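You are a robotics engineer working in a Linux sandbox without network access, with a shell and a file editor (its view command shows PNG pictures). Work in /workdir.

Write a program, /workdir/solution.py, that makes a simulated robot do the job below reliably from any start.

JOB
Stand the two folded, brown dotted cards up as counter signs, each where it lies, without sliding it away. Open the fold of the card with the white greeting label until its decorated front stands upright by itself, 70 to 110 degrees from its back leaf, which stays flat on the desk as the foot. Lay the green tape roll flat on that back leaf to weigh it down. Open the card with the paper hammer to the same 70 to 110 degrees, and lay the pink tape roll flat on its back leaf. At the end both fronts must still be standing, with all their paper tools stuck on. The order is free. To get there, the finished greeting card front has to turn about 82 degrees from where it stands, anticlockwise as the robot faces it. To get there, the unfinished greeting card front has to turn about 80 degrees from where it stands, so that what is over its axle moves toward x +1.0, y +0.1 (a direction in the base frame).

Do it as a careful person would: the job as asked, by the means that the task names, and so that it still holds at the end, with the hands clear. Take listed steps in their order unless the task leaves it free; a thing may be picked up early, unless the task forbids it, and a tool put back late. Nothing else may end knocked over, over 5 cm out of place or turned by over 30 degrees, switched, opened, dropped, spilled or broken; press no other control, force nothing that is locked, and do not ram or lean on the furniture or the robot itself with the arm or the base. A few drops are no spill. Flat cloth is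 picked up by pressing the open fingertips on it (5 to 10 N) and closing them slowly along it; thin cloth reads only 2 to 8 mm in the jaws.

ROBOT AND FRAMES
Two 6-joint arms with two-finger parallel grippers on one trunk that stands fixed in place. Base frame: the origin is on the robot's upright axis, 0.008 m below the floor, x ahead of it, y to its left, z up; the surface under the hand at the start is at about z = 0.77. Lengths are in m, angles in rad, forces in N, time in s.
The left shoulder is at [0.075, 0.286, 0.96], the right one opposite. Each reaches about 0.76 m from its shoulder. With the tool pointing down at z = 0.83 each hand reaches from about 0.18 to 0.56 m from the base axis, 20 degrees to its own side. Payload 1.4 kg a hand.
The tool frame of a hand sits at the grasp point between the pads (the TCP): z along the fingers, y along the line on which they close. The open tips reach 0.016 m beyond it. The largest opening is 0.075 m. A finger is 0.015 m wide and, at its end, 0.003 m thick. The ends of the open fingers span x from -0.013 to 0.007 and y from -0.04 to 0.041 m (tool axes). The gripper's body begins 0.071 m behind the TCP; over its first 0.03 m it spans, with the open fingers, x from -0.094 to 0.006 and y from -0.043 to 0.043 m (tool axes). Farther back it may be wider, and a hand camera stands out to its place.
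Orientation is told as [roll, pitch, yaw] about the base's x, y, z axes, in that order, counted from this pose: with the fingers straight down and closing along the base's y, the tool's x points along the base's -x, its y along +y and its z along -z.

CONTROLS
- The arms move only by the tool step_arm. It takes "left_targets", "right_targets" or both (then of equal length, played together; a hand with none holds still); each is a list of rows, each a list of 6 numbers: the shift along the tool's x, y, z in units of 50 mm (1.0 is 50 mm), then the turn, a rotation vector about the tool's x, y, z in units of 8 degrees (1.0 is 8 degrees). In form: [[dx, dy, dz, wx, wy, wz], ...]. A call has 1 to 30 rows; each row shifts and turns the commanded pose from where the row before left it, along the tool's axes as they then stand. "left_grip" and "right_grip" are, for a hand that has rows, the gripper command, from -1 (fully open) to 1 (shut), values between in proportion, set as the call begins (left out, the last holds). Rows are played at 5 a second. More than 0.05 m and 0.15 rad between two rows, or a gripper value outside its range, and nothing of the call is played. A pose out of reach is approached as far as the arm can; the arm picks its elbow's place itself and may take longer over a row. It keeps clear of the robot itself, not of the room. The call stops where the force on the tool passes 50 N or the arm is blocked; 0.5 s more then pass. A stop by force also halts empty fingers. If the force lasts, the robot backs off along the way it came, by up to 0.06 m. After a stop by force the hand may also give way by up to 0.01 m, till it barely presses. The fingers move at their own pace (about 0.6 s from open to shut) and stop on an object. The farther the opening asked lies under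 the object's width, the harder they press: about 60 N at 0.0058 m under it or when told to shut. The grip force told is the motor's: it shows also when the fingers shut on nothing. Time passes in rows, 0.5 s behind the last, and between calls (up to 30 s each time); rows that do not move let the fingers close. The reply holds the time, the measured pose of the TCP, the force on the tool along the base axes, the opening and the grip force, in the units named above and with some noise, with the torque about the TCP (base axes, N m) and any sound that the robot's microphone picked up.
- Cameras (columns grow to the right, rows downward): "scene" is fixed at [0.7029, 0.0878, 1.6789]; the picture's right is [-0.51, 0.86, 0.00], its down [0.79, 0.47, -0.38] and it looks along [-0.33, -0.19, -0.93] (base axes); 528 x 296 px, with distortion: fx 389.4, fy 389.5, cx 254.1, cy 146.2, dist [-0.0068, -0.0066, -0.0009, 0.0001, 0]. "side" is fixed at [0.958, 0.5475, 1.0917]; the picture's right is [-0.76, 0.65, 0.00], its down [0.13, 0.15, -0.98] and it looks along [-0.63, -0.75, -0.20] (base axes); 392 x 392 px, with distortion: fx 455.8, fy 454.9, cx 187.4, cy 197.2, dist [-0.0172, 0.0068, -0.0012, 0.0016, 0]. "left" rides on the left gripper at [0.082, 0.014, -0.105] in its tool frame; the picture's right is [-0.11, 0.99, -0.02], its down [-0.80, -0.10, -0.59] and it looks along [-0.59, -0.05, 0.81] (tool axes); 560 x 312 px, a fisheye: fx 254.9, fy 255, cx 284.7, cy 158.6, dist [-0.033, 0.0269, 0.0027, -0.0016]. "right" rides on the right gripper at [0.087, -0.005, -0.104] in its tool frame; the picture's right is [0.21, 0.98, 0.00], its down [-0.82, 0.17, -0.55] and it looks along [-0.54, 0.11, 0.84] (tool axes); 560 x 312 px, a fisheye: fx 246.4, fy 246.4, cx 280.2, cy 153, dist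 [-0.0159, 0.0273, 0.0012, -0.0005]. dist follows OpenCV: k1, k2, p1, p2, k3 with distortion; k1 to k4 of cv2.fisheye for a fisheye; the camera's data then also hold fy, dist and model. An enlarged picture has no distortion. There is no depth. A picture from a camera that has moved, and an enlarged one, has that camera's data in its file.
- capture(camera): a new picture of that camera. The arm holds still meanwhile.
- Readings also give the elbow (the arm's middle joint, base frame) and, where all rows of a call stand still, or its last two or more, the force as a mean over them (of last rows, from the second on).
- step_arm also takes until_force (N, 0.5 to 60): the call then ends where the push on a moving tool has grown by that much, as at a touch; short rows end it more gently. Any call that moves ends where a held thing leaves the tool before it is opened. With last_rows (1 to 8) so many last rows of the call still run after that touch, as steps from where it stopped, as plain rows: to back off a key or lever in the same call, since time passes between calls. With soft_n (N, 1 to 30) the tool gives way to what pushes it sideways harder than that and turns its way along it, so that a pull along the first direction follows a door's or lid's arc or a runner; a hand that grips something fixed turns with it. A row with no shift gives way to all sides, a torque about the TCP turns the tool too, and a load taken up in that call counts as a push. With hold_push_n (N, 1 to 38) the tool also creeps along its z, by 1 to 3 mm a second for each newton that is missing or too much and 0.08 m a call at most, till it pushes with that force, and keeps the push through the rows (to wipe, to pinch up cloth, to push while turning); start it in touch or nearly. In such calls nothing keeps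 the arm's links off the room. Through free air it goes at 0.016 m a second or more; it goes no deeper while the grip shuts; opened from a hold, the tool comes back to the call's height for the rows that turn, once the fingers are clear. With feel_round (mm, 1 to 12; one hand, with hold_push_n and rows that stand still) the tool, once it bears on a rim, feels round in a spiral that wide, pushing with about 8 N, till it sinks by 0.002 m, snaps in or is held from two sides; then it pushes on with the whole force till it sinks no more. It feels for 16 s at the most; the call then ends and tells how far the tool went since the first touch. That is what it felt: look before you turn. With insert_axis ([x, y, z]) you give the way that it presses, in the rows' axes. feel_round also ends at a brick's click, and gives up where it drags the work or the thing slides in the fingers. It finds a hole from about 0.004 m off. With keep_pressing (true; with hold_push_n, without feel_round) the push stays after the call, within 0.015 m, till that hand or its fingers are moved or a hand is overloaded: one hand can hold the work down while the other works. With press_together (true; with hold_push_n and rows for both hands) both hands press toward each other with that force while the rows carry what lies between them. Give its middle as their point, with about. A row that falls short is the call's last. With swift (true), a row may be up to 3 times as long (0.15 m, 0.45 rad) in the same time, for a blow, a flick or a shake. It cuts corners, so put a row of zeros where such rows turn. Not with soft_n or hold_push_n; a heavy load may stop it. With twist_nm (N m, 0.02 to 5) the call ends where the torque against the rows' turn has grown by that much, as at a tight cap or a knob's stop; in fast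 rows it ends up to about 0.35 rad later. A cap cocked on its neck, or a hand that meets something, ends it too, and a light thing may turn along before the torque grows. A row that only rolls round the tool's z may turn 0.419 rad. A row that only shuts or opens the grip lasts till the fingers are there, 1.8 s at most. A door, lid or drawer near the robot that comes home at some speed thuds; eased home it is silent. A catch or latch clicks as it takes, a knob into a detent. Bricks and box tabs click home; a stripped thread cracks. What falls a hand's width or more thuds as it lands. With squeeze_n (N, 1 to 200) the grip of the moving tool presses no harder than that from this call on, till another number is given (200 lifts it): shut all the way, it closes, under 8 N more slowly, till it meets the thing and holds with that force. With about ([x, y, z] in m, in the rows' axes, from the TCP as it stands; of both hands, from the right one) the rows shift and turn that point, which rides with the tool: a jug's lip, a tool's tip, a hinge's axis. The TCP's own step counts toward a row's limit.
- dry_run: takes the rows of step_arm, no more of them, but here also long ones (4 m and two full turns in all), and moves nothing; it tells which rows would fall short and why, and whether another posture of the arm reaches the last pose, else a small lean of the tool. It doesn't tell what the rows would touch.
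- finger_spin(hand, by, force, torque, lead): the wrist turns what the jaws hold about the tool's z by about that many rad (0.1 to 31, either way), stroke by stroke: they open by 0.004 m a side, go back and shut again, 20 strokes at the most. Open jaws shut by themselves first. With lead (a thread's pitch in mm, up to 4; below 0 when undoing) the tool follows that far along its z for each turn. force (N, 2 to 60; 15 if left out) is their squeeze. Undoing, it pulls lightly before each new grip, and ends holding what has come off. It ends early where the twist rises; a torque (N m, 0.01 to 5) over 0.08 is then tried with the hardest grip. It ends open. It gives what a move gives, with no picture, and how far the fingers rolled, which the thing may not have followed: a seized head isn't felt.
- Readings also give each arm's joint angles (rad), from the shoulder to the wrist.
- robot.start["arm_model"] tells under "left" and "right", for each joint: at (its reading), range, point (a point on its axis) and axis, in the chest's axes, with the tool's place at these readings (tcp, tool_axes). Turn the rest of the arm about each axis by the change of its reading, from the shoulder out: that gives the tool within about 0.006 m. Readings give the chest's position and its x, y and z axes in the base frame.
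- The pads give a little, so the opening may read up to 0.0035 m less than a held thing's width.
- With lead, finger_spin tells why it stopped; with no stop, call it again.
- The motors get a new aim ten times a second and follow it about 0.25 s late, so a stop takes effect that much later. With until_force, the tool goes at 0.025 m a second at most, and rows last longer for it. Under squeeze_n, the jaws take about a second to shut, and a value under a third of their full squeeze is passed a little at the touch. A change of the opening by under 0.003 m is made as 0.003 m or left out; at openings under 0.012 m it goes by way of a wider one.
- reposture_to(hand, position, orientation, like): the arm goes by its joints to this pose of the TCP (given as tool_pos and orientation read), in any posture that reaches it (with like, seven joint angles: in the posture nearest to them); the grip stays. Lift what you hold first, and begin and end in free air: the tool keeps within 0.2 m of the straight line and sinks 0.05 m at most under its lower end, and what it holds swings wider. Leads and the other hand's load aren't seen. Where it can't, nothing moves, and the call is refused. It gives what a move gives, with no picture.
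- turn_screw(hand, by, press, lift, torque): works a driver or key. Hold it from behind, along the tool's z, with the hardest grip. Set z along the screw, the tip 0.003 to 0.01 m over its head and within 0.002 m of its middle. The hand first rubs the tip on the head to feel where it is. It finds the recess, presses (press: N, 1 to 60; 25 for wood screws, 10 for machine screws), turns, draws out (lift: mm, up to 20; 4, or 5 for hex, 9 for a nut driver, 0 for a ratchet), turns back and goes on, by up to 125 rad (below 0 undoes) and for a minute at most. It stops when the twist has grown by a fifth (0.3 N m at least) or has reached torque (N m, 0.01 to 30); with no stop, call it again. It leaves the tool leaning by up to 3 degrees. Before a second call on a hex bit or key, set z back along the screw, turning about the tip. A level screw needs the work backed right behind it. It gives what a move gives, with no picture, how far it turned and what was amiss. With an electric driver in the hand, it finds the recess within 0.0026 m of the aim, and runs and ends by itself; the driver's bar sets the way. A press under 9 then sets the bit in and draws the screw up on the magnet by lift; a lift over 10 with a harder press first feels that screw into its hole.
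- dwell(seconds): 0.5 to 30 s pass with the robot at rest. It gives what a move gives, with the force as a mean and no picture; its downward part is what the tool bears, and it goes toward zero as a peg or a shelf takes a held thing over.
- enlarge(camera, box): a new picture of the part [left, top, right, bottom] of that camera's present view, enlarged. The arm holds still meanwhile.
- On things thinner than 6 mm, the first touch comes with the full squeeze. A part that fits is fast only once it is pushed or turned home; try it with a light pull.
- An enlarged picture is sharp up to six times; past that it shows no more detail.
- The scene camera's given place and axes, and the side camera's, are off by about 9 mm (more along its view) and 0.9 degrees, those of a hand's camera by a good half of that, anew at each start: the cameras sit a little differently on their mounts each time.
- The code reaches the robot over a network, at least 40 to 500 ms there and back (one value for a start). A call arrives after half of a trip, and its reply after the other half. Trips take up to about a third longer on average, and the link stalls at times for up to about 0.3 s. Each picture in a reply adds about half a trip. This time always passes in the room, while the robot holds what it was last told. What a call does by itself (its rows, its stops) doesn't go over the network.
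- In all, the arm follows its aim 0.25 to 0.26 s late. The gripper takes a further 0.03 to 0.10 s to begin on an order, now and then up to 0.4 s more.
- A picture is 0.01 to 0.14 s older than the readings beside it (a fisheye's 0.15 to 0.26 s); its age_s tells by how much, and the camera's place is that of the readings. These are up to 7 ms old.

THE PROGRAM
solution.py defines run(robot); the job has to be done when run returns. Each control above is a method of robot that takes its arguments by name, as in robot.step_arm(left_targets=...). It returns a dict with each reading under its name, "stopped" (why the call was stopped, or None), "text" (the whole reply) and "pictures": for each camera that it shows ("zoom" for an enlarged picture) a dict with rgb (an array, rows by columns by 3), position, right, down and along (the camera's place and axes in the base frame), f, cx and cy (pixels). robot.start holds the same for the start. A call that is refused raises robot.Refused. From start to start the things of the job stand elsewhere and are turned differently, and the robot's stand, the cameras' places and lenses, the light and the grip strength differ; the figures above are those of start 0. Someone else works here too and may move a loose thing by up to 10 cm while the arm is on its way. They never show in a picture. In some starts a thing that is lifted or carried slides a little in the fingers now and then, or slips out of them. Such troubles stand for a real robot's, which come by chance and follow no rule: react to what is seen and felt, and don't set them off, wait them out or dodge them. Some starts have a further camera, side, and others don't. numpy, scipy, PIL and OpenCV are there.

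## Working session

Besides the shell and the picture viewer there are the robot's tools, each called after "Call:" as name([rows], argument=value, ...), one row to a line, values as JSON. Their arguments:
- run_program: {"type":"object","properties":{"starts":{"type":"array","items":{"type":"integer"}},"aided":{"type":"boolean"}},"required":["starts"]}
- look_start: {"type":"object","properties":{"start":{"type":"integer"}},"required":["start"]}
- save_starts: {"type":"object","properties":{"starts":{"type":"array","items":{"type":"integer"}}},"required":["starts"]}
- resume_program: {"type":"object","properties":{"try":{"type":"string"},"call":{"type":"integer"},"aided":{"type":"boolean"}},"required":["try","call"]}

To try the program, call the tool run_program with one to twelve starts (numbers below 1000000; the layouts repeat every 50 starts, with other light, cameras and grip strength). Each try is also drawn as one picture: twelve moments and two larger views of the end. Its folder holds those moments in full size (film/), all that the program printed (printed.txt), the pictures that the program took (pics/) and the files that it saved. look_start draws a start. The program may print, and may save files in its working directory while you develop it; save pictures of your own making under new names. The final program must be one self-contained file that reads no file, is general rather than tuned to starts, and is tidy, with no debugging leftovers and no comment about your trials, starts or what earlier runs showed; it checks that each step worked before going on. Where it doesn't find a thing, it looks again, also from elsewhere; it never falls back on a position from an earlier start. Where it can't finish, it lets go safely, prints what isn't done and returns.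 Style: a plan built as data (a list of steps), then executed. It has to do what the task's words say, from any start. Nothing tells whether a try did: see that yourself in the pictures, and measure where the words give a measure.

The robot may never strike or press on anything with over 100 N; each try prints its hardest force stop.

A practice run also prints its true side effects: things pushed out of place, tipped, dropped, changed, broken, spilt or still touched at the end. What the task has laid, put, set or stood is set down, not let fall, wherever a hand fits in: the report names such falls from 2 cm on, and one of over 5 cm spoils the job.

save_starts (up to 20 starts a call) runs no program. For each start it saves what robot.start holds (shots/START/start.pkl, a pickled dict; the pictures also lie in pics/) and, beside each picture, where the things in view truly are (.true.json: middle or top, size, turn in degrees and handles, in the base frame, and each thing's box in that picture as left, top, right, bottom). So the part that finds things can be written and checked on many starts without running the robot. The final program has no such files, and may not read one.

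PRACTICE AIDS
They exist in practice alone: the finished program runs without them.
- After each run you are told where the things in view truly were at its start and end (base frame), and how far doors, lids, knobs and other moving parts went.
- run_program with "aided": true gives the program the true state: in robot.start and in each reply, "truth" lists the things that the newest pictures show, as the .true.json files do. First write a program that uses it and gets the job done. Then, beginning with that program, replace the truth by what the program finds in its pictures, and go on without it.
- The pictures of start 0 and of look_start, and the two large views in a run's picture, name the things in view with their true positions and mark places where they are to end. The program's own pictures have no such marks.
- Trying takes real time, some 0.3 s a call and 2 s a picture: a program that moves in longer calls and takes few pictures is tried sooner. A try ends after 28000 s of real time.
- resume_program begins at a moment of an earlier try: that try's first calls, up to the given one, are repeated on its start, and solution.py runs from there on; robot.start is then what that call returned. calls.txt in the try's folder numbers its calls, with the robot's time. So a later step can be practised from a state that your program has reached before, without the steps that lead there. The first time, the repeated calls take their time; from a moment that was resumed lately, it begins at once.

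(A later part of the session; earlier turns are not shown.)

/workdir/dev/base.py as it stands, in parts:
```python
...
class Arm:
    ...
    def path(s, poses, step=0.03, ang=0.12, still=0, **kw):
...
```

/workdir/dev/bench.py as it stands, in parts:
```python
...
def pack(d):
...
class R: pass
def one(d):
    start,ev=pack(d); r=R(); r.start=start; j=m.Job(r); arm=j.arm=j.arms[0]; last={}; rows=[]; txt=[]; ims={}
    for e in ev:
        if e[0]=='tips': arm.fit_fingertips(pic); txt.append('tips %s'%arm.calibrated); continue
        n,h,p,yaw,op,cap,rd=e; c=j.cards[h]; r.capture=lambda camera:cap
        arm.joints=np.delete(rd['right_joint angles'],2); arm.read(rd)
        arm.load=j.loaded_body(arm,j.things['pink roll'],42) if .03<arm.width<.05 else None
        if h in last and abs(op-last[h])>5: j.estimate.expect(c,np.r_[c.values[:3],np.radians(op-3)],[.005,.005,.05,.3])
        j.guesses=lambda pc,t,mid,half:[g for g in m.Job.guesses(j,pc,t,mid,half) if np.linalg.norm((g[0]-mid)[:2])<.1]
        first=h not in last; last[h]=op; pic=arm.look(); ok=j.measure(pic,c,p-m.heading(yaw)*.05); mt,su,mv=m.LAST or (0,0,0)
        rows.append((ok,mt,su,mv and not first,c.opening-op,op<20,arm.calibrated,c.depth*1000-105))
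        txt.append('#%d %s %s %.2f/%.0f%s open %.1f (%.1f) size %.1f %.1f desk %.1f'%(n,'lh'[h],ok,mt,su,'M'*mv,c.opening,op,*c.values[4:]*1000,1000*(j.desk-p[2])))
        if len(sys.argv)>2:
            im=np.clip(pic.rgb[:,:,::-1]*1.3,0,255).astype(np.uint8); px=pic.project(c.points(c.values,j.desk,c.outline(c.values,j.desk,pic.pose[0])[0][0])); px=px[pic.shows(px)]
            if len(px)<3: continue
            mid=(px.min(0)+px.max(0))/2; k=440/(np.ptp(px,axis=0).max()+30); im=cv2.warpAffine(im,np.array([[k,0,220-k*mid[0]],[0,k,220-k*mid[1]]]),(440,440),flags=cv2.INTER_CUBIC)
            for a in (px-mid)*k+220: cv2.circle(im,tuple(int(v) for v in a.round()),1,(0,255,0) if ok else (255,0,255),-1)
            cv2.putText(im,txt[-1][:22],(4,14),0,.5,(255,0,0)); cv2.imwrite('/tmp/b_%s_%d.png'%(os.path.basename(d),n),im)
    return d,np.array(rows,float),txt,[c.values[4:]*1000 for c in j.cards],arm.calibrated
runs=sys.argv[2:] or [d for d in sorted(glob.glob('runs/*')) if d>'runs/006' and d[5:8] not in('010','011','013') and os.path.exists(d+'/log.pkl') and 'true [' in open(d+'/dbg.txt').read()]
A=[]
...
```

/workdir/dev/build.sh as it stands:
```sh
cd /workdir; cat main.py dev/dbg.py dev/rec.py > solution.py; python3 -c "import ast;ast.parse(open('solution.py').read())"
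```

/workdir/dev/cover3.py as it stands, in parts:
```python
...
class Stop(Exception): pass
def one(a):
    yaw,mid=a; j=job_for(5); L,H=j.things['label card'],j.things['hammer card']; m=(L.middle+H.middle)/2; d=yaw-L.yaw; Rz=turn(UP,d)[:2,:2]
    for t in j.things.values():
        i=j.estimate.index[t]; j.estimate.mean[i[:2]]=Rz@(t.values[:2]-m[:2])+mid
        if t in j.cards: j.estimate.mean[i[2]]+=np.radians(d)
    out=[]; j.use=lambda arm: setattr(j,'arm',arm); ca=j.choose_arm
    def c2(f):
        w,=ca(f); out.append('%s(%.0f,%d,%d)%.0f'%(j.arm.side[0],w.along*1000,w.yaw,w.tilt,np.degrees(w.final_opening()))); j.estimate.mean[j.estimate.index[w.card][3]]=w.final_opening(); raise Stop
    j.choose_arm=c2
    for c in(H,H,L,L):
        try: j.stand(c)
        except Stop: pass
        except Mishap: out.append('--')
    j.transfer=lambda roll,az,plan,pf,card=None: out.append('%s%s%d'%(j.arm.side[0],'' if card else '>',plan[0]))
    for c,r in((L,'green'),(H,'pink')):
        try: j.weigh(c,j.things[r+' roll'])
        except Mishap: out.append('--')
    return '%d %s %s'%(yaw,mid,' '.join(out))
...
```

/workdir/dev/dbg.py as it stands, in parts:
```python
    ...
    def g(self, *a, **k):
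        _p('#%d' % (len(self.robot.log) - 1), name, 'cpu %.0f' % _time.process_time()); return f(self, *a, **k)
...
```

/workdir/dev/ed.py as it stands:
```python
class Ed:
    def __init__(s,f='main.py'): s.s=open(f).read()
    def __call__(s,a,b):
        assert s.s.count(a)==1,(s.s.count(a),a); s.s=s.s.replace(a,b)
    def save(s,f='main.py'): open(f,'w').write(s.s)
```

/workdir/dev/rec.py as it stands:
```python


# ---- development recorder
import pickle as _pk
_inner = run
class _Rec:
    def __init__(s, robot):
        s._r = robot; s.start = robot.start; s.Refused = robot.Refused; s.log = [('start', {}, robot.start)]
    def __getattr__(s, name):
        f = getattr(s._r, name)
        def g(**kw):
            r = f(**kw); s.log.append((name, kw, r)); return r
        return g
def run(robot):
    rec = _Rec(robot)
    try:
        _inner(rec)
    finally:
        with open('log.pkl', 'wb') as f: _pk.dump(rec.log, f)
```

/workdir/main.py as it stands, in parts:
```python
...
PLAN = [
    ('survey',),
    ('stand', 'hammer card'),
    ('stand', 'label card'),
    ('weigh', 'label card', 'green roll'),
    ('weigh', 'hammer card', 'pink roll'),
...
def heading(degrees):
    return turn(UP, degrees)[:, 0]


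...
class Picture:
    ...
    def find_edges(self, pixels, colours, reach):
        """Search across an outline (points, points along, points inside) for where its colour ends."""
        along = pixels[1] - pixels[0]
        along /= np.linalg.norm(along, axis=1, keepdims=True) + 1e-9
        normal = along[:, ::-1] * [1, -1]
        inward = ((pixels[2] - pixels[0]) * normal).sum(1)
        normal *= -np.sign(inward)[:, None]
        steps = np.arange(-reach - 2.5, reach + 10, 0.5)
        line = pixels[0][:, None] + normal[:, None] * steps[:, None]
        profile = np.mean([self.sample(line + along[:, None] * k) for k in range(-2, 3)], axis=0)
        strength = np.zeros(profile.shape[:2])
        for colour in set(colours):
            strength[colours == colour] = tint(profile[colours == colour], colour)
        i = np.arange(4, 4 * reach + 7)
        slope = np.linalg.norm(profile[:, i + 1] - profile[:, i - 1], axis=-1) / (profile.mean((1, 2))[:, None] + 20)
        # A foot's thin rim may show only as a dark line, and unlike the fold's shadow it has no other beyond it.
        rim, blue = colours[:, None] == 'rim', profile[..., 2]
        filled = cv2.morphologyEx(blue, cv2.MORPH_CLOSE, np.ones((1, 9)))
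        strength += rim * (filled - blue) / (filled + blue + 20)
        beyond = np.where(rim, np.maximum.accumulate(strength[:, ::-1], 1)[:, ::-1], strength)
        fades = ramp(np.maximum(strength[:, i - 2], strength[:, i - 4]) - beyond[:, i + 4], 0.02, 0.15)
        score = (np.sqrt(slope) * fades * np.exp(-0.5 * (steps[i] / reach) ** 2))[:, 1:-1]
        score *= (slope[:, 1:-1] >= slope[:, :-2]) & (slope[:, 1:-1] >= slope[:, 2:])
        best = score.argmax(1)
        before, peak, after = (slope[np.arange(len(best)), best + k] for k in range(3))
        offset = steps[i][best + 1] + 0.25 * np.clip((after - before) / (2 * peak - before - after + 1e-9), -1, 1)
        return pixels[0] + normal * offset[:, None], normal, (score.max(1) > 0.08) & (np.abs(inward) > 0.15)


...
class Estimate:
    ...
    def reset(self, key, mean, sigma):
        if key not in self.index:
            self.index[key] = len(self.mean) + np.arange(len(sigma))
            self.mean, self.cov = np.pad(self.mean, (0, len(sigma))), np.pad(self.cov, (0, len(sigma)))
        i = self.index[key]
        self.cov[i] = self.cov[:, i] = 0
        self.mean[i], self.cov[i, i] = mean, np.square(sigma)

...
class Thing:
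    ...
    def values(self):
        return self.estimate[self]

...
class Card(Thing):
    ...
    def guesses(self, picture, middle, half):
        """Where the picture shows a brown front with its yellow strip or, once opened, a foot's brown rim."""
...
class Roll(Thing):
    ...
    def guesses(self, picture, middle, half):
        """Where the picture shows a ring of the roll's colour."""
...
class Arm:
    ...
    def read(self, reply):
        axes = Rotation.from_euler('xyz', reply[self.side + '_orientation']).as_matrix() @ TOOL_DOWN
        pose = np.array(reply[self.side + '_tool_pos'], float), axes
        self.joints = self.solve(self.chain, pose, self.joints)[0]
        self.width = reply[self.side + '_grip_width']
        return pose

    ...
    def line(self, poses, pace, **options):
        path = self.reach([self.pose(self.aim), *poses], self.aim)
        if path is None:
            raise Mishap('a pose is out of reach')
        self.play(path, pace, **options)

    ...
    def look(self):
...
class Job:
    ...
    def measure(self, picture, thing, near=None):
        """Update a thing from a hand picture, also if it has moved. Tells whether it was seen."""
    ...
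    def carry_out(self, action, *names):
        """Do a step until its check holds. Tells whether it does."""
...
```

View /workdir/m.png

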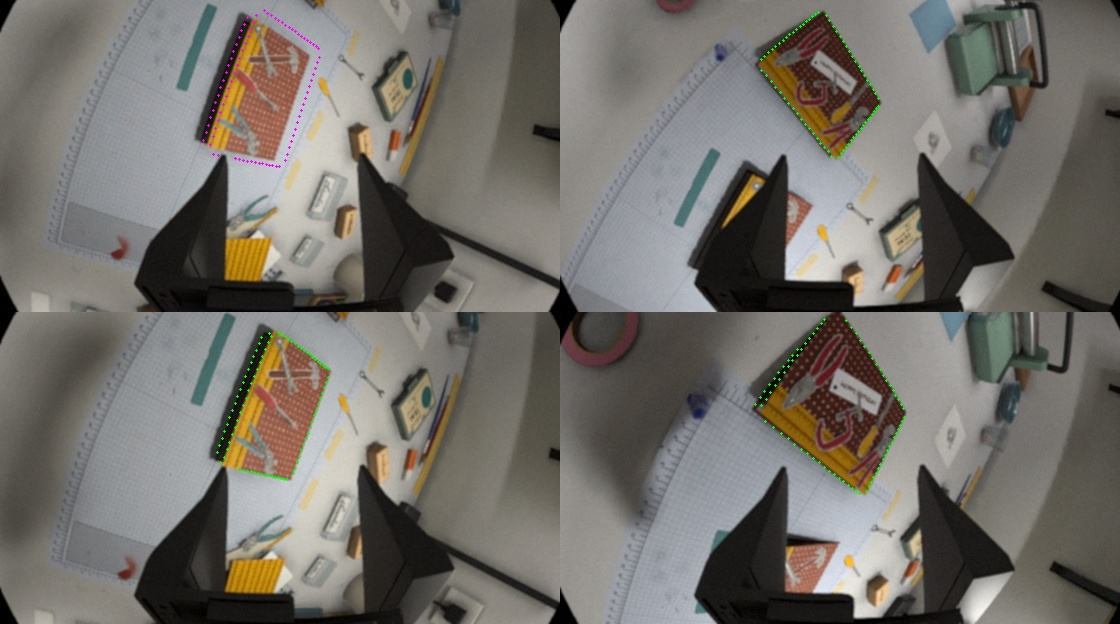

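```bash
cd /workdir && python3 - <<'E'
import sys; sys.path.insert(0,'dev')
from ed import Ed
r=Ed()
r("for reach in (9, 7, 5, 3, 2, 2):","for reach in (9, 7, 5, 3, 2, 2) if thing.known else (14, 11, 9, 7, 5, 3, 2, 2):")
r("self.estimate.reset('desk', 0.77, [0.02])","self.estimate.reset('desk', *ROUGH_DESK)")
r("self.estimate.reset('desk', self.desk, [0.02])","self.estimate.reset('desk', *ROUGH_DESK)")
r("TRUNK = (","ROUGH_DESK = 0.76, [0.02]    # the desk's height before it is measured, and how far off that may be\nTRUNK = (")
r("""ATTEMPTS = {'survey': 3, 'stand': 8, 'weigh': 7}
""","""ATTEMPTS = {'survey': 3, 'stand': 6, 'weigh': 6}
PASSES = 4                   # the plan is gone through again until every step is found done
""")
r("self.arm, self.surveyed = None, False","self.arm, self.surveyed, self.acted = None, False, False")
r("""                if remaining:
""","""                if remaining:
                    self.acted = True
""")
r("""        for _ in ('work', 'review'):
            undone = [step for step in PLAN[1:] if not job.carry_out(*step)]
""","""        for _ in range(PASSES):
            job.acted = False
            undone = [step for step in PLAN[1:] if not job.carry_out(*step)]
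            if not job.acted:
                break
""")
r.save()
E
sed -i "s/not in('010','011','013')/not in('010','011','013','018')/" dev/bench.py; time python3 dev/bench.py main.py
```

```text
runs/006_start3 early [ 0.1 -1.  -0.1 -0.1 -0.   0.1  0.2  0.2]
006_start3 fail 3 moved 0 min 0.88 shut err 0.4 size err 0.7 True
runs/007_start10 early [ 0.4 -2.4 -0.1 -0.6 -0.1 -0.   0.1  0.2]
runs/007_start4 early [-2.5  0.2  0.1  0.3 -0.1  0.3  0.3  0.3]
007_start4 fail 0 moved 1 min 0.90 shut err 0.4 size err 0.9 True
008_start19 fail 0 moved 0 min 0.83 shut err 0.9 size err 0.4 True
runs/008_start3 early [ 0.1 -2.9 -0.2 -1.5 -0.2 -0.3  0.1  0.1]
runs/008_start8 early [ 0.2 -2.4 -0.2 -0.9 -0.1 -0.2  0.1  0.1]
008_start8 fail 0 moved 0 min 0.86 shut err 0.3 size err 1.3 True
runs/009_start3 early [ 0.1 -1.  -0.  -0.1  0.   0.1  0.2  0.2]
runs/012_start3 early [ 0.1 -2.9 -0.2 -1.7 -0.2 -0.3  0.1 -0.2]
runs/014_start13 early [-0.4 -1.2 -0.2 -0.6 -0.2  0.   0.1  0.2]
runs/015_start11 early [1.6 0.2 0.5 0.2 0.4 0.3 0.3 0.4]
015_start11 fail 0 moved 1 min 0.83 shut err 0.4 size err 2.0 True
runs/015_start6 early [-0.3 -2.6 -0.3 -1.5 -0.4 -0.3 -0.  -0.1]
016_start66 fail 0 moved 0 min 0.84 shut err 0.2 size err 1.5 True
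runs/017_start56 early [-0.  -2.8 -0.2 -1.2 -0.1 -0.2  0.2  0.1]
runs/019_start57 early [-0.5 -1.9 -0.6 -1.5 -0.4 -0.2 -0.4 -0.1 -0.1]
depth err 0.07 +- 0.45 max 1.6 max surprise [19. 20. 21. 23. 25. 33.] calib [31. 34. 39. 44. 54. 63.] [0.94 0.95 0.95 0.95 0.96]
43 runs 1490 looks; fail 3 moved 2.0 matched 0.9755 <.9: 111 surprise 1.90 rms open: early 0.51 shut 0.21 open 0.38
real	3m52.145s
user	7m34.800s
sys	0m0.801s
```

```bash
cd /workdir && sed 's/ if thing.known else (14, 11, 9, 7, 5, 3, 2, 2):/ if thing.known else (9, 9, 9, 7, 5, 3, 2, 2):/' main.py > /tmp/v7.py && time python3 dev/bench.py /tmp/v7.py
```

```text
runs/006_start3 early [ 0.1 -1.  -0.1 -0.1 -0.   0.1  0.2  0.2]
006_start3 fail 3 moved 0 min 0.88 shut err 0.4 size err 0.7 True
runs/007_start10 early [ 0.4 -1.   0.  -0.1 -0.   0.1  0.1  0.2]
007_start4 fail 0 moved 1 min 0.91 shut err 0.4 size err 0.8 True
runs/008_start11 early [1.7 0.1 0.5 0.2 0.4 0.3 0.3 0.5]
008_start19 fail 0 moved 0 min 0.83 shut err 0.9 size err 0.4 True
runs/008_start8 early [ 0.2 -2.4 -0.2 -0.9 -0.1 -0.2  0.1  0.1]
runs/009_start11 early [2.2 0.2 0.7 0.1 0.4 0.3 0.4 0.5]
009_start11 fail 17 moved 0 min 0.75 shut err 0.4 size err 10.2 True
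runs/009_start3 early [ 0.1 -1.  -0.  -0.   0.   0.1  0.2  0.2]
runs/012_start3 early [ 0.1 -2.4 -0.2 -1.  -0.1 -0.1  0.2 -0.1]
runs/015_start11 early [1.6 0.2 0.5 0.2 0.4 0.3 0.3 0.4]
015_start11 fail 0 moved 1 min 0.79 shut err 0.4 size err 2.0 True
runs/015_start6 early [-0.3 -2.5 -0.3 -1.5 -0.4 -0.2 -0.  -0.1]
runs/016_start15 early [-0.1 -2.8 -0.4 -1.6 -0.4 -0.2 -0.  -0.1]
016_start66 fail 0 moved 0 min 0.84 shut err 0.2 size err 1.5 True
runs/017_start56 early [-0.  -2.8 -0.2 -1.2 -0.1 -0.2  0.2  0.1]
runs/019_start57 early [-0.5 -1.9 -0.6 -1.4 -0.4 -0.2 -0.4 -0.1 -0.1]
depth err 0.09 +- 0.47 max 1.6 max surprise [21. 21. 22. 23. 25. 33.] calib [31. 34. 39. 54. 67. 85.] [0.92 0.94 0.94 0.95 0.95]
43 runs 1490 looks; fail 20 moved 2.0 matched 0.9747 <.9: 111 surprise 1.94 rms open: early 0.48 shut 0.21 open 0.40
real	4m15.200s
user	8m19.591s
sys	0m0.505s
```

```bash
cd /workdir && python3 dev/bench.py /tmp/v7.py runs/009_start11 | head -24; python3 dev/bench.py main.py runs/015_start11 | head -24
```

```text
#4 h True 0.82/11 open 12.2 (10.0) size 144.2 106.4 desk -20.7
#7 l True 1.00/12 open 8.0 (7.8) size 149.5 106.4 desk -8.0
#9 h True 0.87/5 open 10.7 (10.0) size 138.4 106.3 desk -10.3
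#11 l True 0.95/5 open 7.9 (7.8) size 150.2 106.0 desk -7.8
#13 h True 0.82/5 open 10.4 (10.0) size 138.0 106.6 desk -5.8
#15 l True 0.96/12 open 8.1 (7.8) size 150.2 105.7 desk -3.2
#17 h True 0.99/15 open 10.4 (10.0) size 138.1 106.8 desk -4.7
#19 l True 0.94/21 open 8.3 (7.8) size 150.5 105.7 desk 0.1
tips True
#39 h True 0.89/1 open 10.2 (10.0) size 137.7 106.5 desk -2.2
#42 h True 0.93/1 open 10.3 (10.0) size 137.6 106.4 desk -2.1
#44 h True 0.89/0 open 10.4 (10.0) size 137.6 106.4 desk -2.0
#46 h True 0.93/1 open 10.4 (10.0) size 137.6 106.4 desk -1.9
#60 h False 0.00/0 open 54.8 (57.8) size 137.6 106.4 desk -1.9
#63 h True 0.92/0 open 57.9 (57.8) size 137.6 106.4 desk -1.9
#77 h True 0.75/0 open 87.8 (88.0) size 137.6 106.4 desk -1.9
#79 l True 0.99/2 open 8.2 (7.8) size 149.6 105.1 desk -1.7
#83 l True 0.88/2 open 8.1 (7.8) size 149.8 105.1 desk -1.3
#85 l True 0.96/1 open 8.1 (7.8) size 149.9 105.1 desk -1.2
#87 l True 0.93/0 open 8.2 (7.8) size 149.9 105.1 desk -1.1
#101 l True 1.00/3 open 55.1 (54.6) size 150.2 105.2 desk -0.6
#104 l True 1.00/4 open 55.1 (54.6) size 150.4 105.4 desk -0.4
#118 l True 1.00/3 open 88.3 (87.7) size 150.7 105.5 desk -0.3
#120 l True 1.00/3 open 88.3 (87.7) size 150.8 105.6 desk -0.3
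#3 h True 0.85/6 open 11.6 (10.0) size 146.0 106.0 desk -13.8
#5 l True 1.00/6 open 8.0 (7.8) size 149.6 105.9 desk -4.6
#7 h True 0.89/5 open 10.5 (10.0) size 142.5 105.6 desk -4.8
#9 l True 0.94/3 open 8.0 (7.8) size 149.6 105.7 desk -3.3
#11 h True 0.97/21 open 10.4 (10.0) size 144.3 106.1 desk -3.0
#13 l True 0.97/1 open 8.1 (7.8) size 148.9 105.1 desk -2.6
#15 h True 0.99/8 open 10.3 (10.0) size 144.7 106.4 desk -4.8
#17 l True 0.93/5M open 8.2 (7.8) size 149.9 105.7 desk -6.3
tips True
#23 h True 0.99/2 open 10.3 (10.0) size 144.7 106.4 desk -1.7
#26 h True 0.98/1 open 10.4 (10.0) size 144.8 106.4 desk -1.6
#28 h True 0.98/0 open 10.4 (10.0) size 144.8 106.4 desk -1.5
#30 h True 1.00/0 open 10.4 (10.0) size 144.8 106.4 desk -1.4
#38 h True 1.00/5 open 58.0 (59.3) size 145.2 106.5 desk 1.2
#41 h True 1.00/4 open 58.3 (59.3) size 145.3 106.5 desk 1.0
#49 h True 1.00/6 open 89.8 (91.9) size 146.1 106.5 desk 0.8
#51 l True 0.99/9 open 8.2 (7.8) size 149.4 105.2 desk 1.1
#55 l True 0.91/2 open 8.1 (7.8) size 149.4 105.0 desk 1.1
#57 l True 0.89/0 open 8.1 (7.8) size 149.4 105.0 desk 1.1
#59 l True 0.83/1 open 8.1 (7.8) size 149.4 105.0 desk 1.2
#67 l True 1.00/3 open 54.7 (54.3) size 149.8 105.1 desk 1.5
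#70 l True 1.00/4 open 54.6 (54.3) size 150.0 105.2 desk 1.7
#78 l True 1.00/1 open 89.3 (89.0) size 150.1 105.3 desk 1.7
#80 l True 1.00/0 open 89.3 (89.0) size 150.1 105.4 desk 1.8
```

```bash
cd /workdir && python3 - <<'E'
import cv2,numpy as np
im=[cv2.imread('/tmp/b_009_start11_%d.png'%n) for n in (4,9,13)]
cv2.imwrite('m.png',np.hstack(im))
E
```

```text
(no output)
```

View /workdir/m.png

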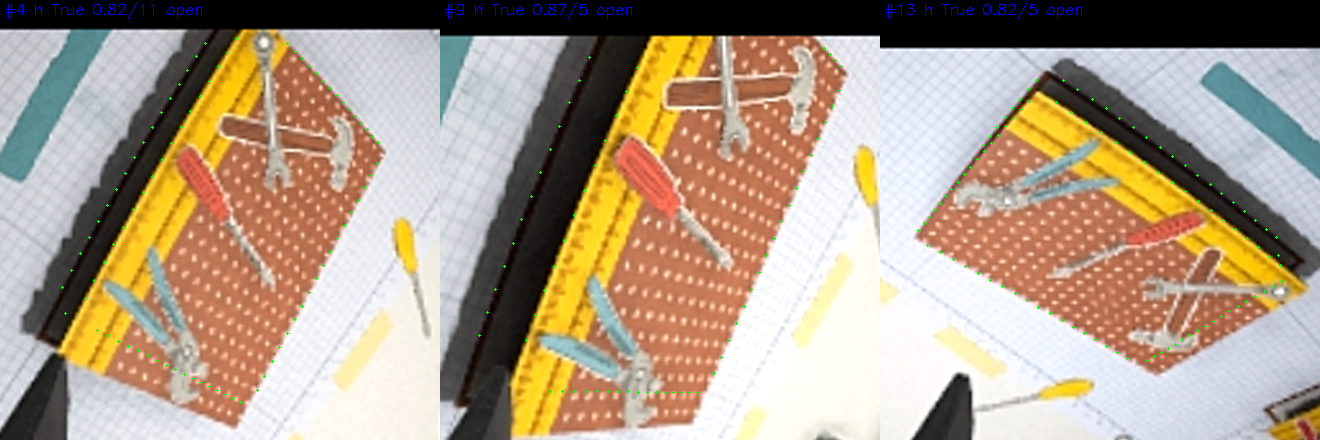

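```bash
cd /workdir && python3 - <<'E'
s=open('dev/bench.py').read()
s=s[:s.index("def one(d):")]+'''def one(a):
    d,dz=a; start,ev=pack(d); r=R(); r.start=start; m.ROUGH_DESK=ev[0][2][2]+dz,[.02]; j=m.Job(r); arm=j.arm=j.arms[0]; rows=[]
    j.guesses=lambda pc,t,mid,half:[g for g in m.Job.guesses(j,pc,t,mid,.14) if np.linalg.norm((g[0]-mid)[:2])<.1]
    for e in ev[:4]:
        n,h,p,yaw,op,cap,rd=e; c=j.cards[h]; r.capture=lambda camera:cap
        arm.joints=np.delete(rd['right_joint angles'],2); arm.read(rd); pic=arm.look(); ok=j.measure(pic,c,p-m.heading(yaw)*.05); mt,su,mv=m.LAST or (0,0,0)
        rows.append((ok,mt,su,c.opening-op,c.values[4]*1000-(148 if h else 150),h))
    return d,dz,np.array(rows,float)
runs=[d for d in sorted(glob.glob('runs/*')) if os.path.exists('/tmp/pack_'+d[5:])]
A=[]
with Pool(2) as P:
    for d,dz,a in P.imap(one,[(d,dz) for d in runs for dz in (-.018,.018)]):
        A.append(a)
        if not a[:,0].all() or abs(a[:,4]).max()>4 or abs(a[2:,3]).max()>1.6: print(d[5:],dz,'fail',(a[:,0]==0).sum(),'m',a[:,1].round(2),'op',a[:,3].round(1),'len',a[2:,4].round(1))
a=np.array(A); ok=a[...,0]>0
print('fail',(~ok).sum(),'matched %.3f'%a[ok][:,1].mean(),'<.9',(a[ok][:,1]<.9).sum(),'open rms first %.2f second %.2f'%tuple(np.sqrt((a[:,s,3]**2).mean()) for s in (slice(2),slice(2,4))),'len rms %.2f'%np.sqrt((a[:,2:,4]**2).mean()))
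'''
open('dev/first.py','w').write(s)
import sys; sys.path.insert(0,'dev')
from ed import Ed
r=Ed()
r("""        beyond = np.where(rim, np.maximum.accumulate(strength[:, ::-1], 1)[:, ::-1], strength)
""","""        lasting = np.maximum(strength, cv2.blur(strength, (12, 1), anchor=(0, 0)))
        beyond = np.where(rim, np.maximum.accumulate(strength[:, ::-1], 1)[:, ::-1], lasting)
""")
r.save('/tmp/v8.py')
E
time python3 dev/first.py main.py; python3 dev/first.py /tmp/v8.py
```

```text
006_start3 0.018 fail 0 m [1.   0.96 1.   0.9 ] op [-0.1 -3.  -0.3 -1.7] len [-2.4  0.6]
008_start11 -0.018 fail 3 m [0.75 0.   0.69 0.67] op [-12.2   1.4 -12.2   1.4] len [-1.9 -1. ]
009_start11 -0.018 fail 3 m [0.71 0.91 0.   0.68] op [-0.8  0.3 -0.8  0.3] len [ 1. -9.]
009_start3 0.018 fail 0 m [1.   0.96 1.   0.86] op [-0.1 -3.  -0.3 -1.6] len [-2.2  0.2]
015_start11 -0.018 fail 3 m [0.75 0.   0.71 0.71] op [-11.7   1.4 -11.7   1.4] len [-2. -1.]
015_start2 -0.018 fail 0 m [0.86 0.95 0.8  0.91] op [2.4 1.  1.2 0.9] len [-12.5   0.5]
015_start6 -0.018 fail 0 m [0.81 0.98 0.87 0.88] op [-7.1 -2.3  0.1 -1.2] len [-8.8  1.6]
016_start15 -0.018 fail 0 m [1.   0.96 0.98 0.86] op [-0.  -2.8 -0.4 -1.6] len [-1.5  0.4]
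016_start58 -0.018 fail 1 m [0.84 0.74 0.87 0.93] op [1.9 1.4 1.5 1.4] len [-3.9 -0. ]
017_start61 -0.018 fail 0 m [0.85 1.   0.89 0.93] op [3.5 1.2 1.  0.4] len [-12.9   0.8]
fail 10 matched 0.960 <.9 49 open rms first 1.74 second 1.39 len rms 1.92
008_start11 -0.018 fail 3 m [0.78 0.85 0.   0.7 ] op [-0.8  0.2 -0.8  0.2] len [ 1.  -8.9]
009_start11 -0.018 fail 2 m [0.73 0.85 0.   0.76] op [-0.8  0.6 -0.8 -0. ] len [  1.  -10.6]
009_start3 0.018 fail 0 m [1.   0.96 1.   0.81] op [-0.1 -3.  -0.3 -1.7] len [-2.2  0.3]
015_start11 -0.018 fail 1 m [0.73 0.88 0.86 0.85] op [-0.8  0.8  1.6  0.7] len [ -6.5 -13.3]
015_start2 -0.018 fail 0 m [0.84 0.96 0.95 0.92] op [1.8 0.8 0.8 0.6] len [-7.8  0.3]
015_start6 -0.018 fail 2 m [0.68 0.78 1.   0.78] op [-0.8 -9.8 -0.5 -9.5] len [-0.1 -7.2]
016_start15 -0.018 fail 0 m [1.   0.96 0.98 0.86] op [-0.  -2.8 -0.4 -1.6] len [-1.5  0.4]
016_start58 -0.018 fail 0 m [0.84 0.9  0.91 0.93] op [1.6 1.3 0.3 0.5] len [-7.9 -0. ]
017_start61 -0.018 fail 0 m [0.85 1.   0.86 0.91] op [3.  0.9 1.  0.4] len [-12.3   0.7]
fail 8 matched 0.960 <.9 51 open rms first 1.25 second 0.86 len rms 2.24
real	1m44.894s
user	3m26.051s
sys	0m0.653s
```

```bash
cd /workdir && sed 's/beyond = np.where(rim, /beyond = np.where(rim | (reach > 9), /' main.py > /tmp/v9.py; sed 's/beyond = np.where(rim, /beyond = np.where(rim | (reach > 9), /' /tmp/v8.py > /tmp/v10.py;  sed 's/(14, 11, 9, 7/(20, 14, 9, 7/' /tmp/v10.py > /tmp/v11.py; for v in 9 10 11; do echo v$v; python3 dev/first.py /tmp/v$v.py; done
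```

```text
v9
008_start11 -0.018 fail 0 m [0.85 0.99 0.84 0.96] op [ 3.7  0.   1.3 -0.2] len [-13.7  -0.9]
009_start11 -0.018 fail 1 m [0.8  0.86 0.88 0.88] op [-0.8  0.6  1.5  0.9] len [ -6.9 -13.6]
009_start3 -0.018 fail 0 m [1.   0.96 1.   0.81] op [ 0.3 -2.8 -0.1 -1.6] len [-1.8  0.2]
009_start3 0.018 fail 0 m [1.   0.96 1.   0.86] op [-0.1 -3.  -0.3 -1.6] len [-2.2  0.2]
014_start13 -0.018 fail 0 m [1.   0.98 1.   0.88] op [-0.3 -3.3 -0.3 -1.7] len [-1.5  0.5]
014_start13 0.018 fail 0 m [1.   0.98 1.   0.87] op [-0.9 -3.5 -0.4 -2. ] len [-2.   0.8]
015_start11 -0.018 fail 0 m [0.88 0.99 0.86 0.96] op [ 3.7 -0.   1.1 -0.2] len [-13.9  -0.8]
016_start15 -0.018 fail 0 m [1.   0.96 0.98 0.86] op [-0.  -2.8 -0.4 -1.6] len [-1.5  0.4]
017_start66 0.018 fail 1 m [0.44 0.93 1.   0.9 ] op [-0.8  0.2  0.2 -0.1] len [0.2 0.9]
fail 2 matched 0.963 <.9 45 open rms first 1.10 second 0.52 len rms 2.09
v10
006_start3 -0.018 fail 0 m [1.   0.96 1.   0.85] op [ 0.3 -2.9 -0.2 -1.6] len [-2.   0.4]
008_start11 -0.018 fail 1 m [0.74 0.88 1.   0.84] op [-0.8  0.2 -0.1 -0.2] len [ -0.6 -14.7]
009_start11 -0.018 fail 1 m [0.76 0.85 0.93 0.83] op [-0.8  0.7  1.1  0.4] len [ -4.1 -13.9]
009_start3 -0.018 fail 0 m [1.   0.96 1.   0.83] op [ 0.3 -2.8 -0.1 -1.6] len [-1.8  0.2]
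009_start3 0.018 fail 0 m [1.   0.96 1.   0.8 ] op [-0.1 -3.  -0.3 -1.8] len [-2.2  0.3]
012_start3 -0.018 fail 0 m [1.   0.96 1.   0.84] op [ 0.3 -2.9 -0.2 -1.6] len [-1.8  0.4]
014_start13 -0.018 fail 0 m [1.   0.98 1.   0.88] op [-0.3 -3.3 -0.3 -1.7] len [-1.5  0.5]
014_start13 0.018 fail 0 m [1.   0.98 1.   0.85] op [-0.9 -3.5 -0.4 -2. ] len [-2.   0.8]
015_start11 -0.018 fail 1 m [0.76 0.88 1.   0.82] op [-0.8  0.8  0.4 -0.1] len [  1.1 -14.2]
016_start15 -0.018 fail 0 m [1.   0.96 0.98 0.86] op [-0.  -2.8 -0.4 -1.6] len [-1.5  0.4]
017_start66 0.018 fail 1 m [0.44 0.93 1.   0.9 ] op [-0.8  0.2  0.2 -0.1] len [0.2 0.9]
fail 4 matched 0.963 <.9 43 open rms first 1.02 second 0.49 len rms 2.10
v11
006_start3 -0.018 fail 0 m [1.   0.96 1.   0.87] op [ 0.3 -2.8 -0.2 -1.6] len [-2.   0.4]
006_start3 0.018 fail 0 m [1.   0.96 1.   0.84] op [-0.1 -3.  -0.3 -1.8] len [-2.4  0.6]
008_start3 0.018 fail 0 m [1.   0.98 1.   0.84] op [-0.1 -3.  -0.3 -1.7] len [-2.3  0.4]
009_start3 0.018 fail 0 m [1.   0.96 1.   0.81] op [-0.1 -3.  -0.3 -1.7] len [-2.2  0.3]
012_start3 0.018 fail 0 m [1.   0.98 1.   0.83] op [-0.1 -3.1 -0.3 -1.8] len [-2.2  0.5]
014_start13 -0.018 fail 0 m [1.   0.95 1.   0.84] op [-0.1 -3.4 -0.3 -2. ] len [-1.4  0.8]
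016_start15 0.018 fail 0 m [1.   0.96 0.98 0.86] op [-0.4 -3.  -0.5 -1.8] len [-1.9  0.5]
fail 0 matched 0.965 <.9 40 open rms first 1.05 second 0.53 len rms 0.85
```

```bash
cd /workdir && python3 dev/bench.py /tmp/v11.py runs/012_start3 runs/017_start56 | grep -B8 tips; python3 - <<'E'
import cv2,numpy as np
im=[np.hstack([cv2.imread('/tmp/b_%s_%d.png'%(d,n)) for n in (5,9,13)]) for d in ('012_start3','017_start56')]
cv2.imwrite('m.png',np.vstack(im))
E
```

```text
#4 h True 1.00/0 open 10.1 (10.0) size 148.6 105.0 desk -11.7
#7 l True 0.98/3 open 4.9 (7.8) size 151.0 105.3 desk -2.4
#9 h True 1.00/2 open 9.8 (10.0) size 146.0 104.7 desk -3.9
#11 l True 0.83/5 open 6.1 (7.8) size 150.4 105.4 desk -3.0
#13 h True 0.96/1 open 9.8 (10.0) size 145.9 104.6 desk 0.1
#15 l True 0.99/9 open 7.5 (7.8) size 149.8 105.4 desk -1.1
#17 h True 1.00/2 open 10.1 (10.0) size 146.3 104.6 desk -2.2
#19 l True 0.90/6 open 7.6 (7.8) size 149.7 105.0 desk 0.9
tips True
--
#3 h True 1.00/1 open 10.0 (10.0) size 148.4 105.2 desk 5.6
#5 l True 0.98/3 open 4.8 (7.8) size 151.3 105.0 desk 12.9
#7 h True 1.00/5 open 9.9 (10.0) size 146.7 105.0 desk 7.2
#9 l True 0.87/5 open 6.2 (7.8) size 150.7 105.2 desk 7.4
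#11 h True 0.96/1 open 9.9 (10.0) size 146.9 105.0 desk 7.8
#13 l True 1.00/8 open 7.5 (7.8) size 150.0 105.2 desk 7.2
#15 h True 1.00/3 open 10.2 (10.0) size 147.3 105.1 desk 3.8
#17 l True 0.92/5 open 7.9 (7.8) size 150.0 105.1 desk 6.5
tips True[ WARN:0@0.008] global loadsave.cpp:275 findDecoder imread_('/tmp/b_012_start3_5.png'): can't open/read file: check file path/integrity
Traceback (most recent call last):
  File "<stdin>", line 2, in <module>
ValueError: all the input arrays must have same number of dimensions, but the array at index 0 has 1 dimension(s) and the array at index 1 has 3 dimension(s)
```

View /workdir/m.png

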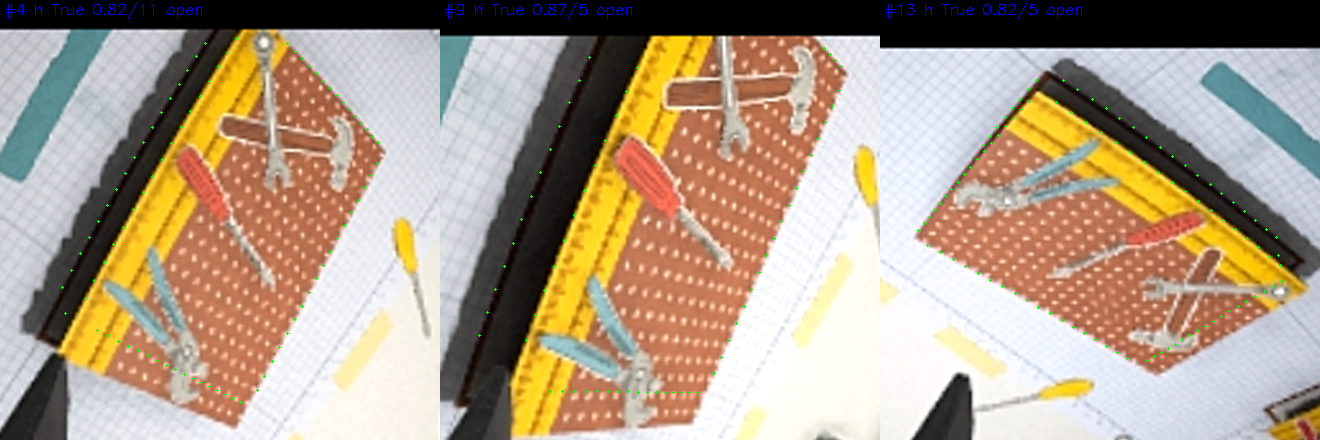

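```bash
cd /workdir && python3 - <<'E'
import cv2,numpy as np
cv2.imwrite('m.png',cv2.resize(np.hstack([cv2.imread('/tmp/b_017_start56_%d.png'%n) for n in (5,9)]),None,fx=1.5,fy=1.5))
E
```

```text
(no output)
```

View /workdir/m.png

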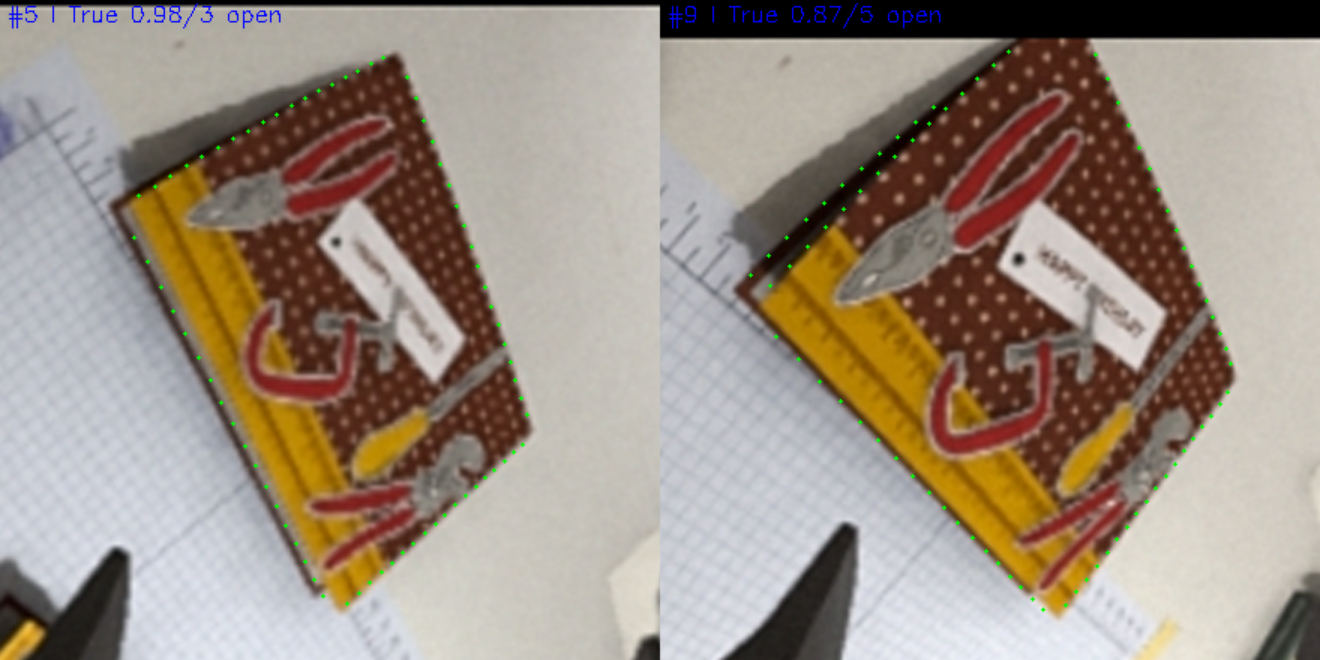

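```bash
cd /workdir && diff main.py /tmp/v11.py; cp /tmp/v11.py main.py && python3 - <<'E'
import sys; sys.path.insert(0,'dev')
from ed import Ed
r=Ed()
r("ROUGH_DESK = 0.76,","ROUGH_DESK = 0.77,")
r("""        # A foot's thin rim may show only as a dark line, and unlike the fold's shadow it has no other beyond it.
""","""        # A foot's thin rim may show only as a dark line.
""")
r("""        lasting = np.maximum(""","""        # Beyond a true edge, unlike a printed dot or the fold's shadow, the colour does not come back.
        lasting = np.maximum(""")
r.save()
E
time python3 dev/bench.py main.py
```

```text
190c190,191
<         beyond = np.where(rim, np.maximum.accumulate(strength[:, ::-1], 1)[:, ::-1], strength)
---
>         lasting = np.maximum(strength, cv2.blur(strength, (12, 1), anchor=(0, 0)))
>         beyond = np.where(rim | (reach > 9), np.maximum.accumulate(strength[:, ::-1], 1)[:, ::-1], lasting)
850c851
<         for reach in (9, 7, 5, 3, 2, 2) if thing.known else (14, 11, 9, 7, 5, 3, 2, 2):
---
>         for reach in (9, 7, 5, 3, 2, 2) if thing.known else (20, 14, 9, 7, 5, 3, 2, 2):
runs/006_start3 early [ 0.  -3.  -0.3 -1.8 -0.2 -0.3  0.1  0. ]
006_start3 fail 3 moved 0 min 0.85 shut err 0.3 size err 0.6 True
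runs/007_start1 early [-5.9  0.1 -0.2  0.2 -0.3  0.3  0.2  0.3]
007_start1 fail 0 moved 0 min 0.77 shut err 0.4 size err 1.0 True
runs/007_start10 early [ 0.3 -1.1 -0.  -0.1 -0.   0.1  0.1  0.2]
007_start4 fail 0 moved 1 min 0.91 shut err 0.4 size err 0.8 True
008_start19 fail 0 moved 0 min 0.83 shut err 0.9 size err 0.4 True
runs/008_start3 early [-0.  -3.  -0.3 -1.7 -0.2 -0.3  0.1  0.1]
runs/008_start4 early [-2.2  0.1  0.1  0.3 -0.   0.3  0.2  0.3]
runs/008_start8 early [ 0.2 -2.4 -0.2 -0.9 -0.1 -0.2  0.1  0. ]
runs/009_start3 early [ 0.  -3.  -0.2 -1.7 -0.2 -0.3  0.1 -0. ]
runs/012_start3 early [ 0.  -3.  -0.2 -1.8 -0.2 -0.4  0.1 -0.2]
runs/014_start13 early [-0.9 -3.2 -0.4 -1.5 -0.3 -0.3  0.   0.1]
runs/015_start6 early [-0.4 -2.6 -0.4 -1.5 -0.4 -0.3 -0.  -0.1]
runs/016_start15 early [-0.2 -2.9 -0.4 -1.7 -0.4 -0.3 -0.  -0.1]
runs/016_start51 early [-1.1  0.2 -0.1  0.3 -0.4  0.2 -0.1  0.2]
016_start66 fail 0 moved 0 min 0.84 shut err 0.2 size err 1.4 True
runs/017_start56 early [-0.1 -1.   0.   0.   0.   0.1  0.2  0.3]
017_start66 fail 0 moved 1 min 0.85 shut err 0.3 size err 1.2 True
runs/019_start57 early [-4.  -2.  -1.4 -0.7 -0.5 -0.1 -0.4 -0.  -0. ]
019_start57 fail 0 moved 1 min 0.84 shut err 0.3 size err 1.0 True
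depth err 0.03 +- 0.42 max 1.6 max surprise [18. 19. 19. 23. 25. 32.] calib [31. 32. 35. 39. 40. 48.] [0.95 0.95 0.95 0.95 0.95]
43 runs 1490 looks; fail 3 moved 3.0 matched 0.9751 <.9: 109 surprise 1.87 rms open: early 0.69 shut 0.20 open 0.33
real	4m6.701s
user	7m57.518s
sys	0m0.679s
```

```bash
cd /workdir && cp main.py dev/main_v7.py && sh dev/build.sh
```

```text
(no output)
```

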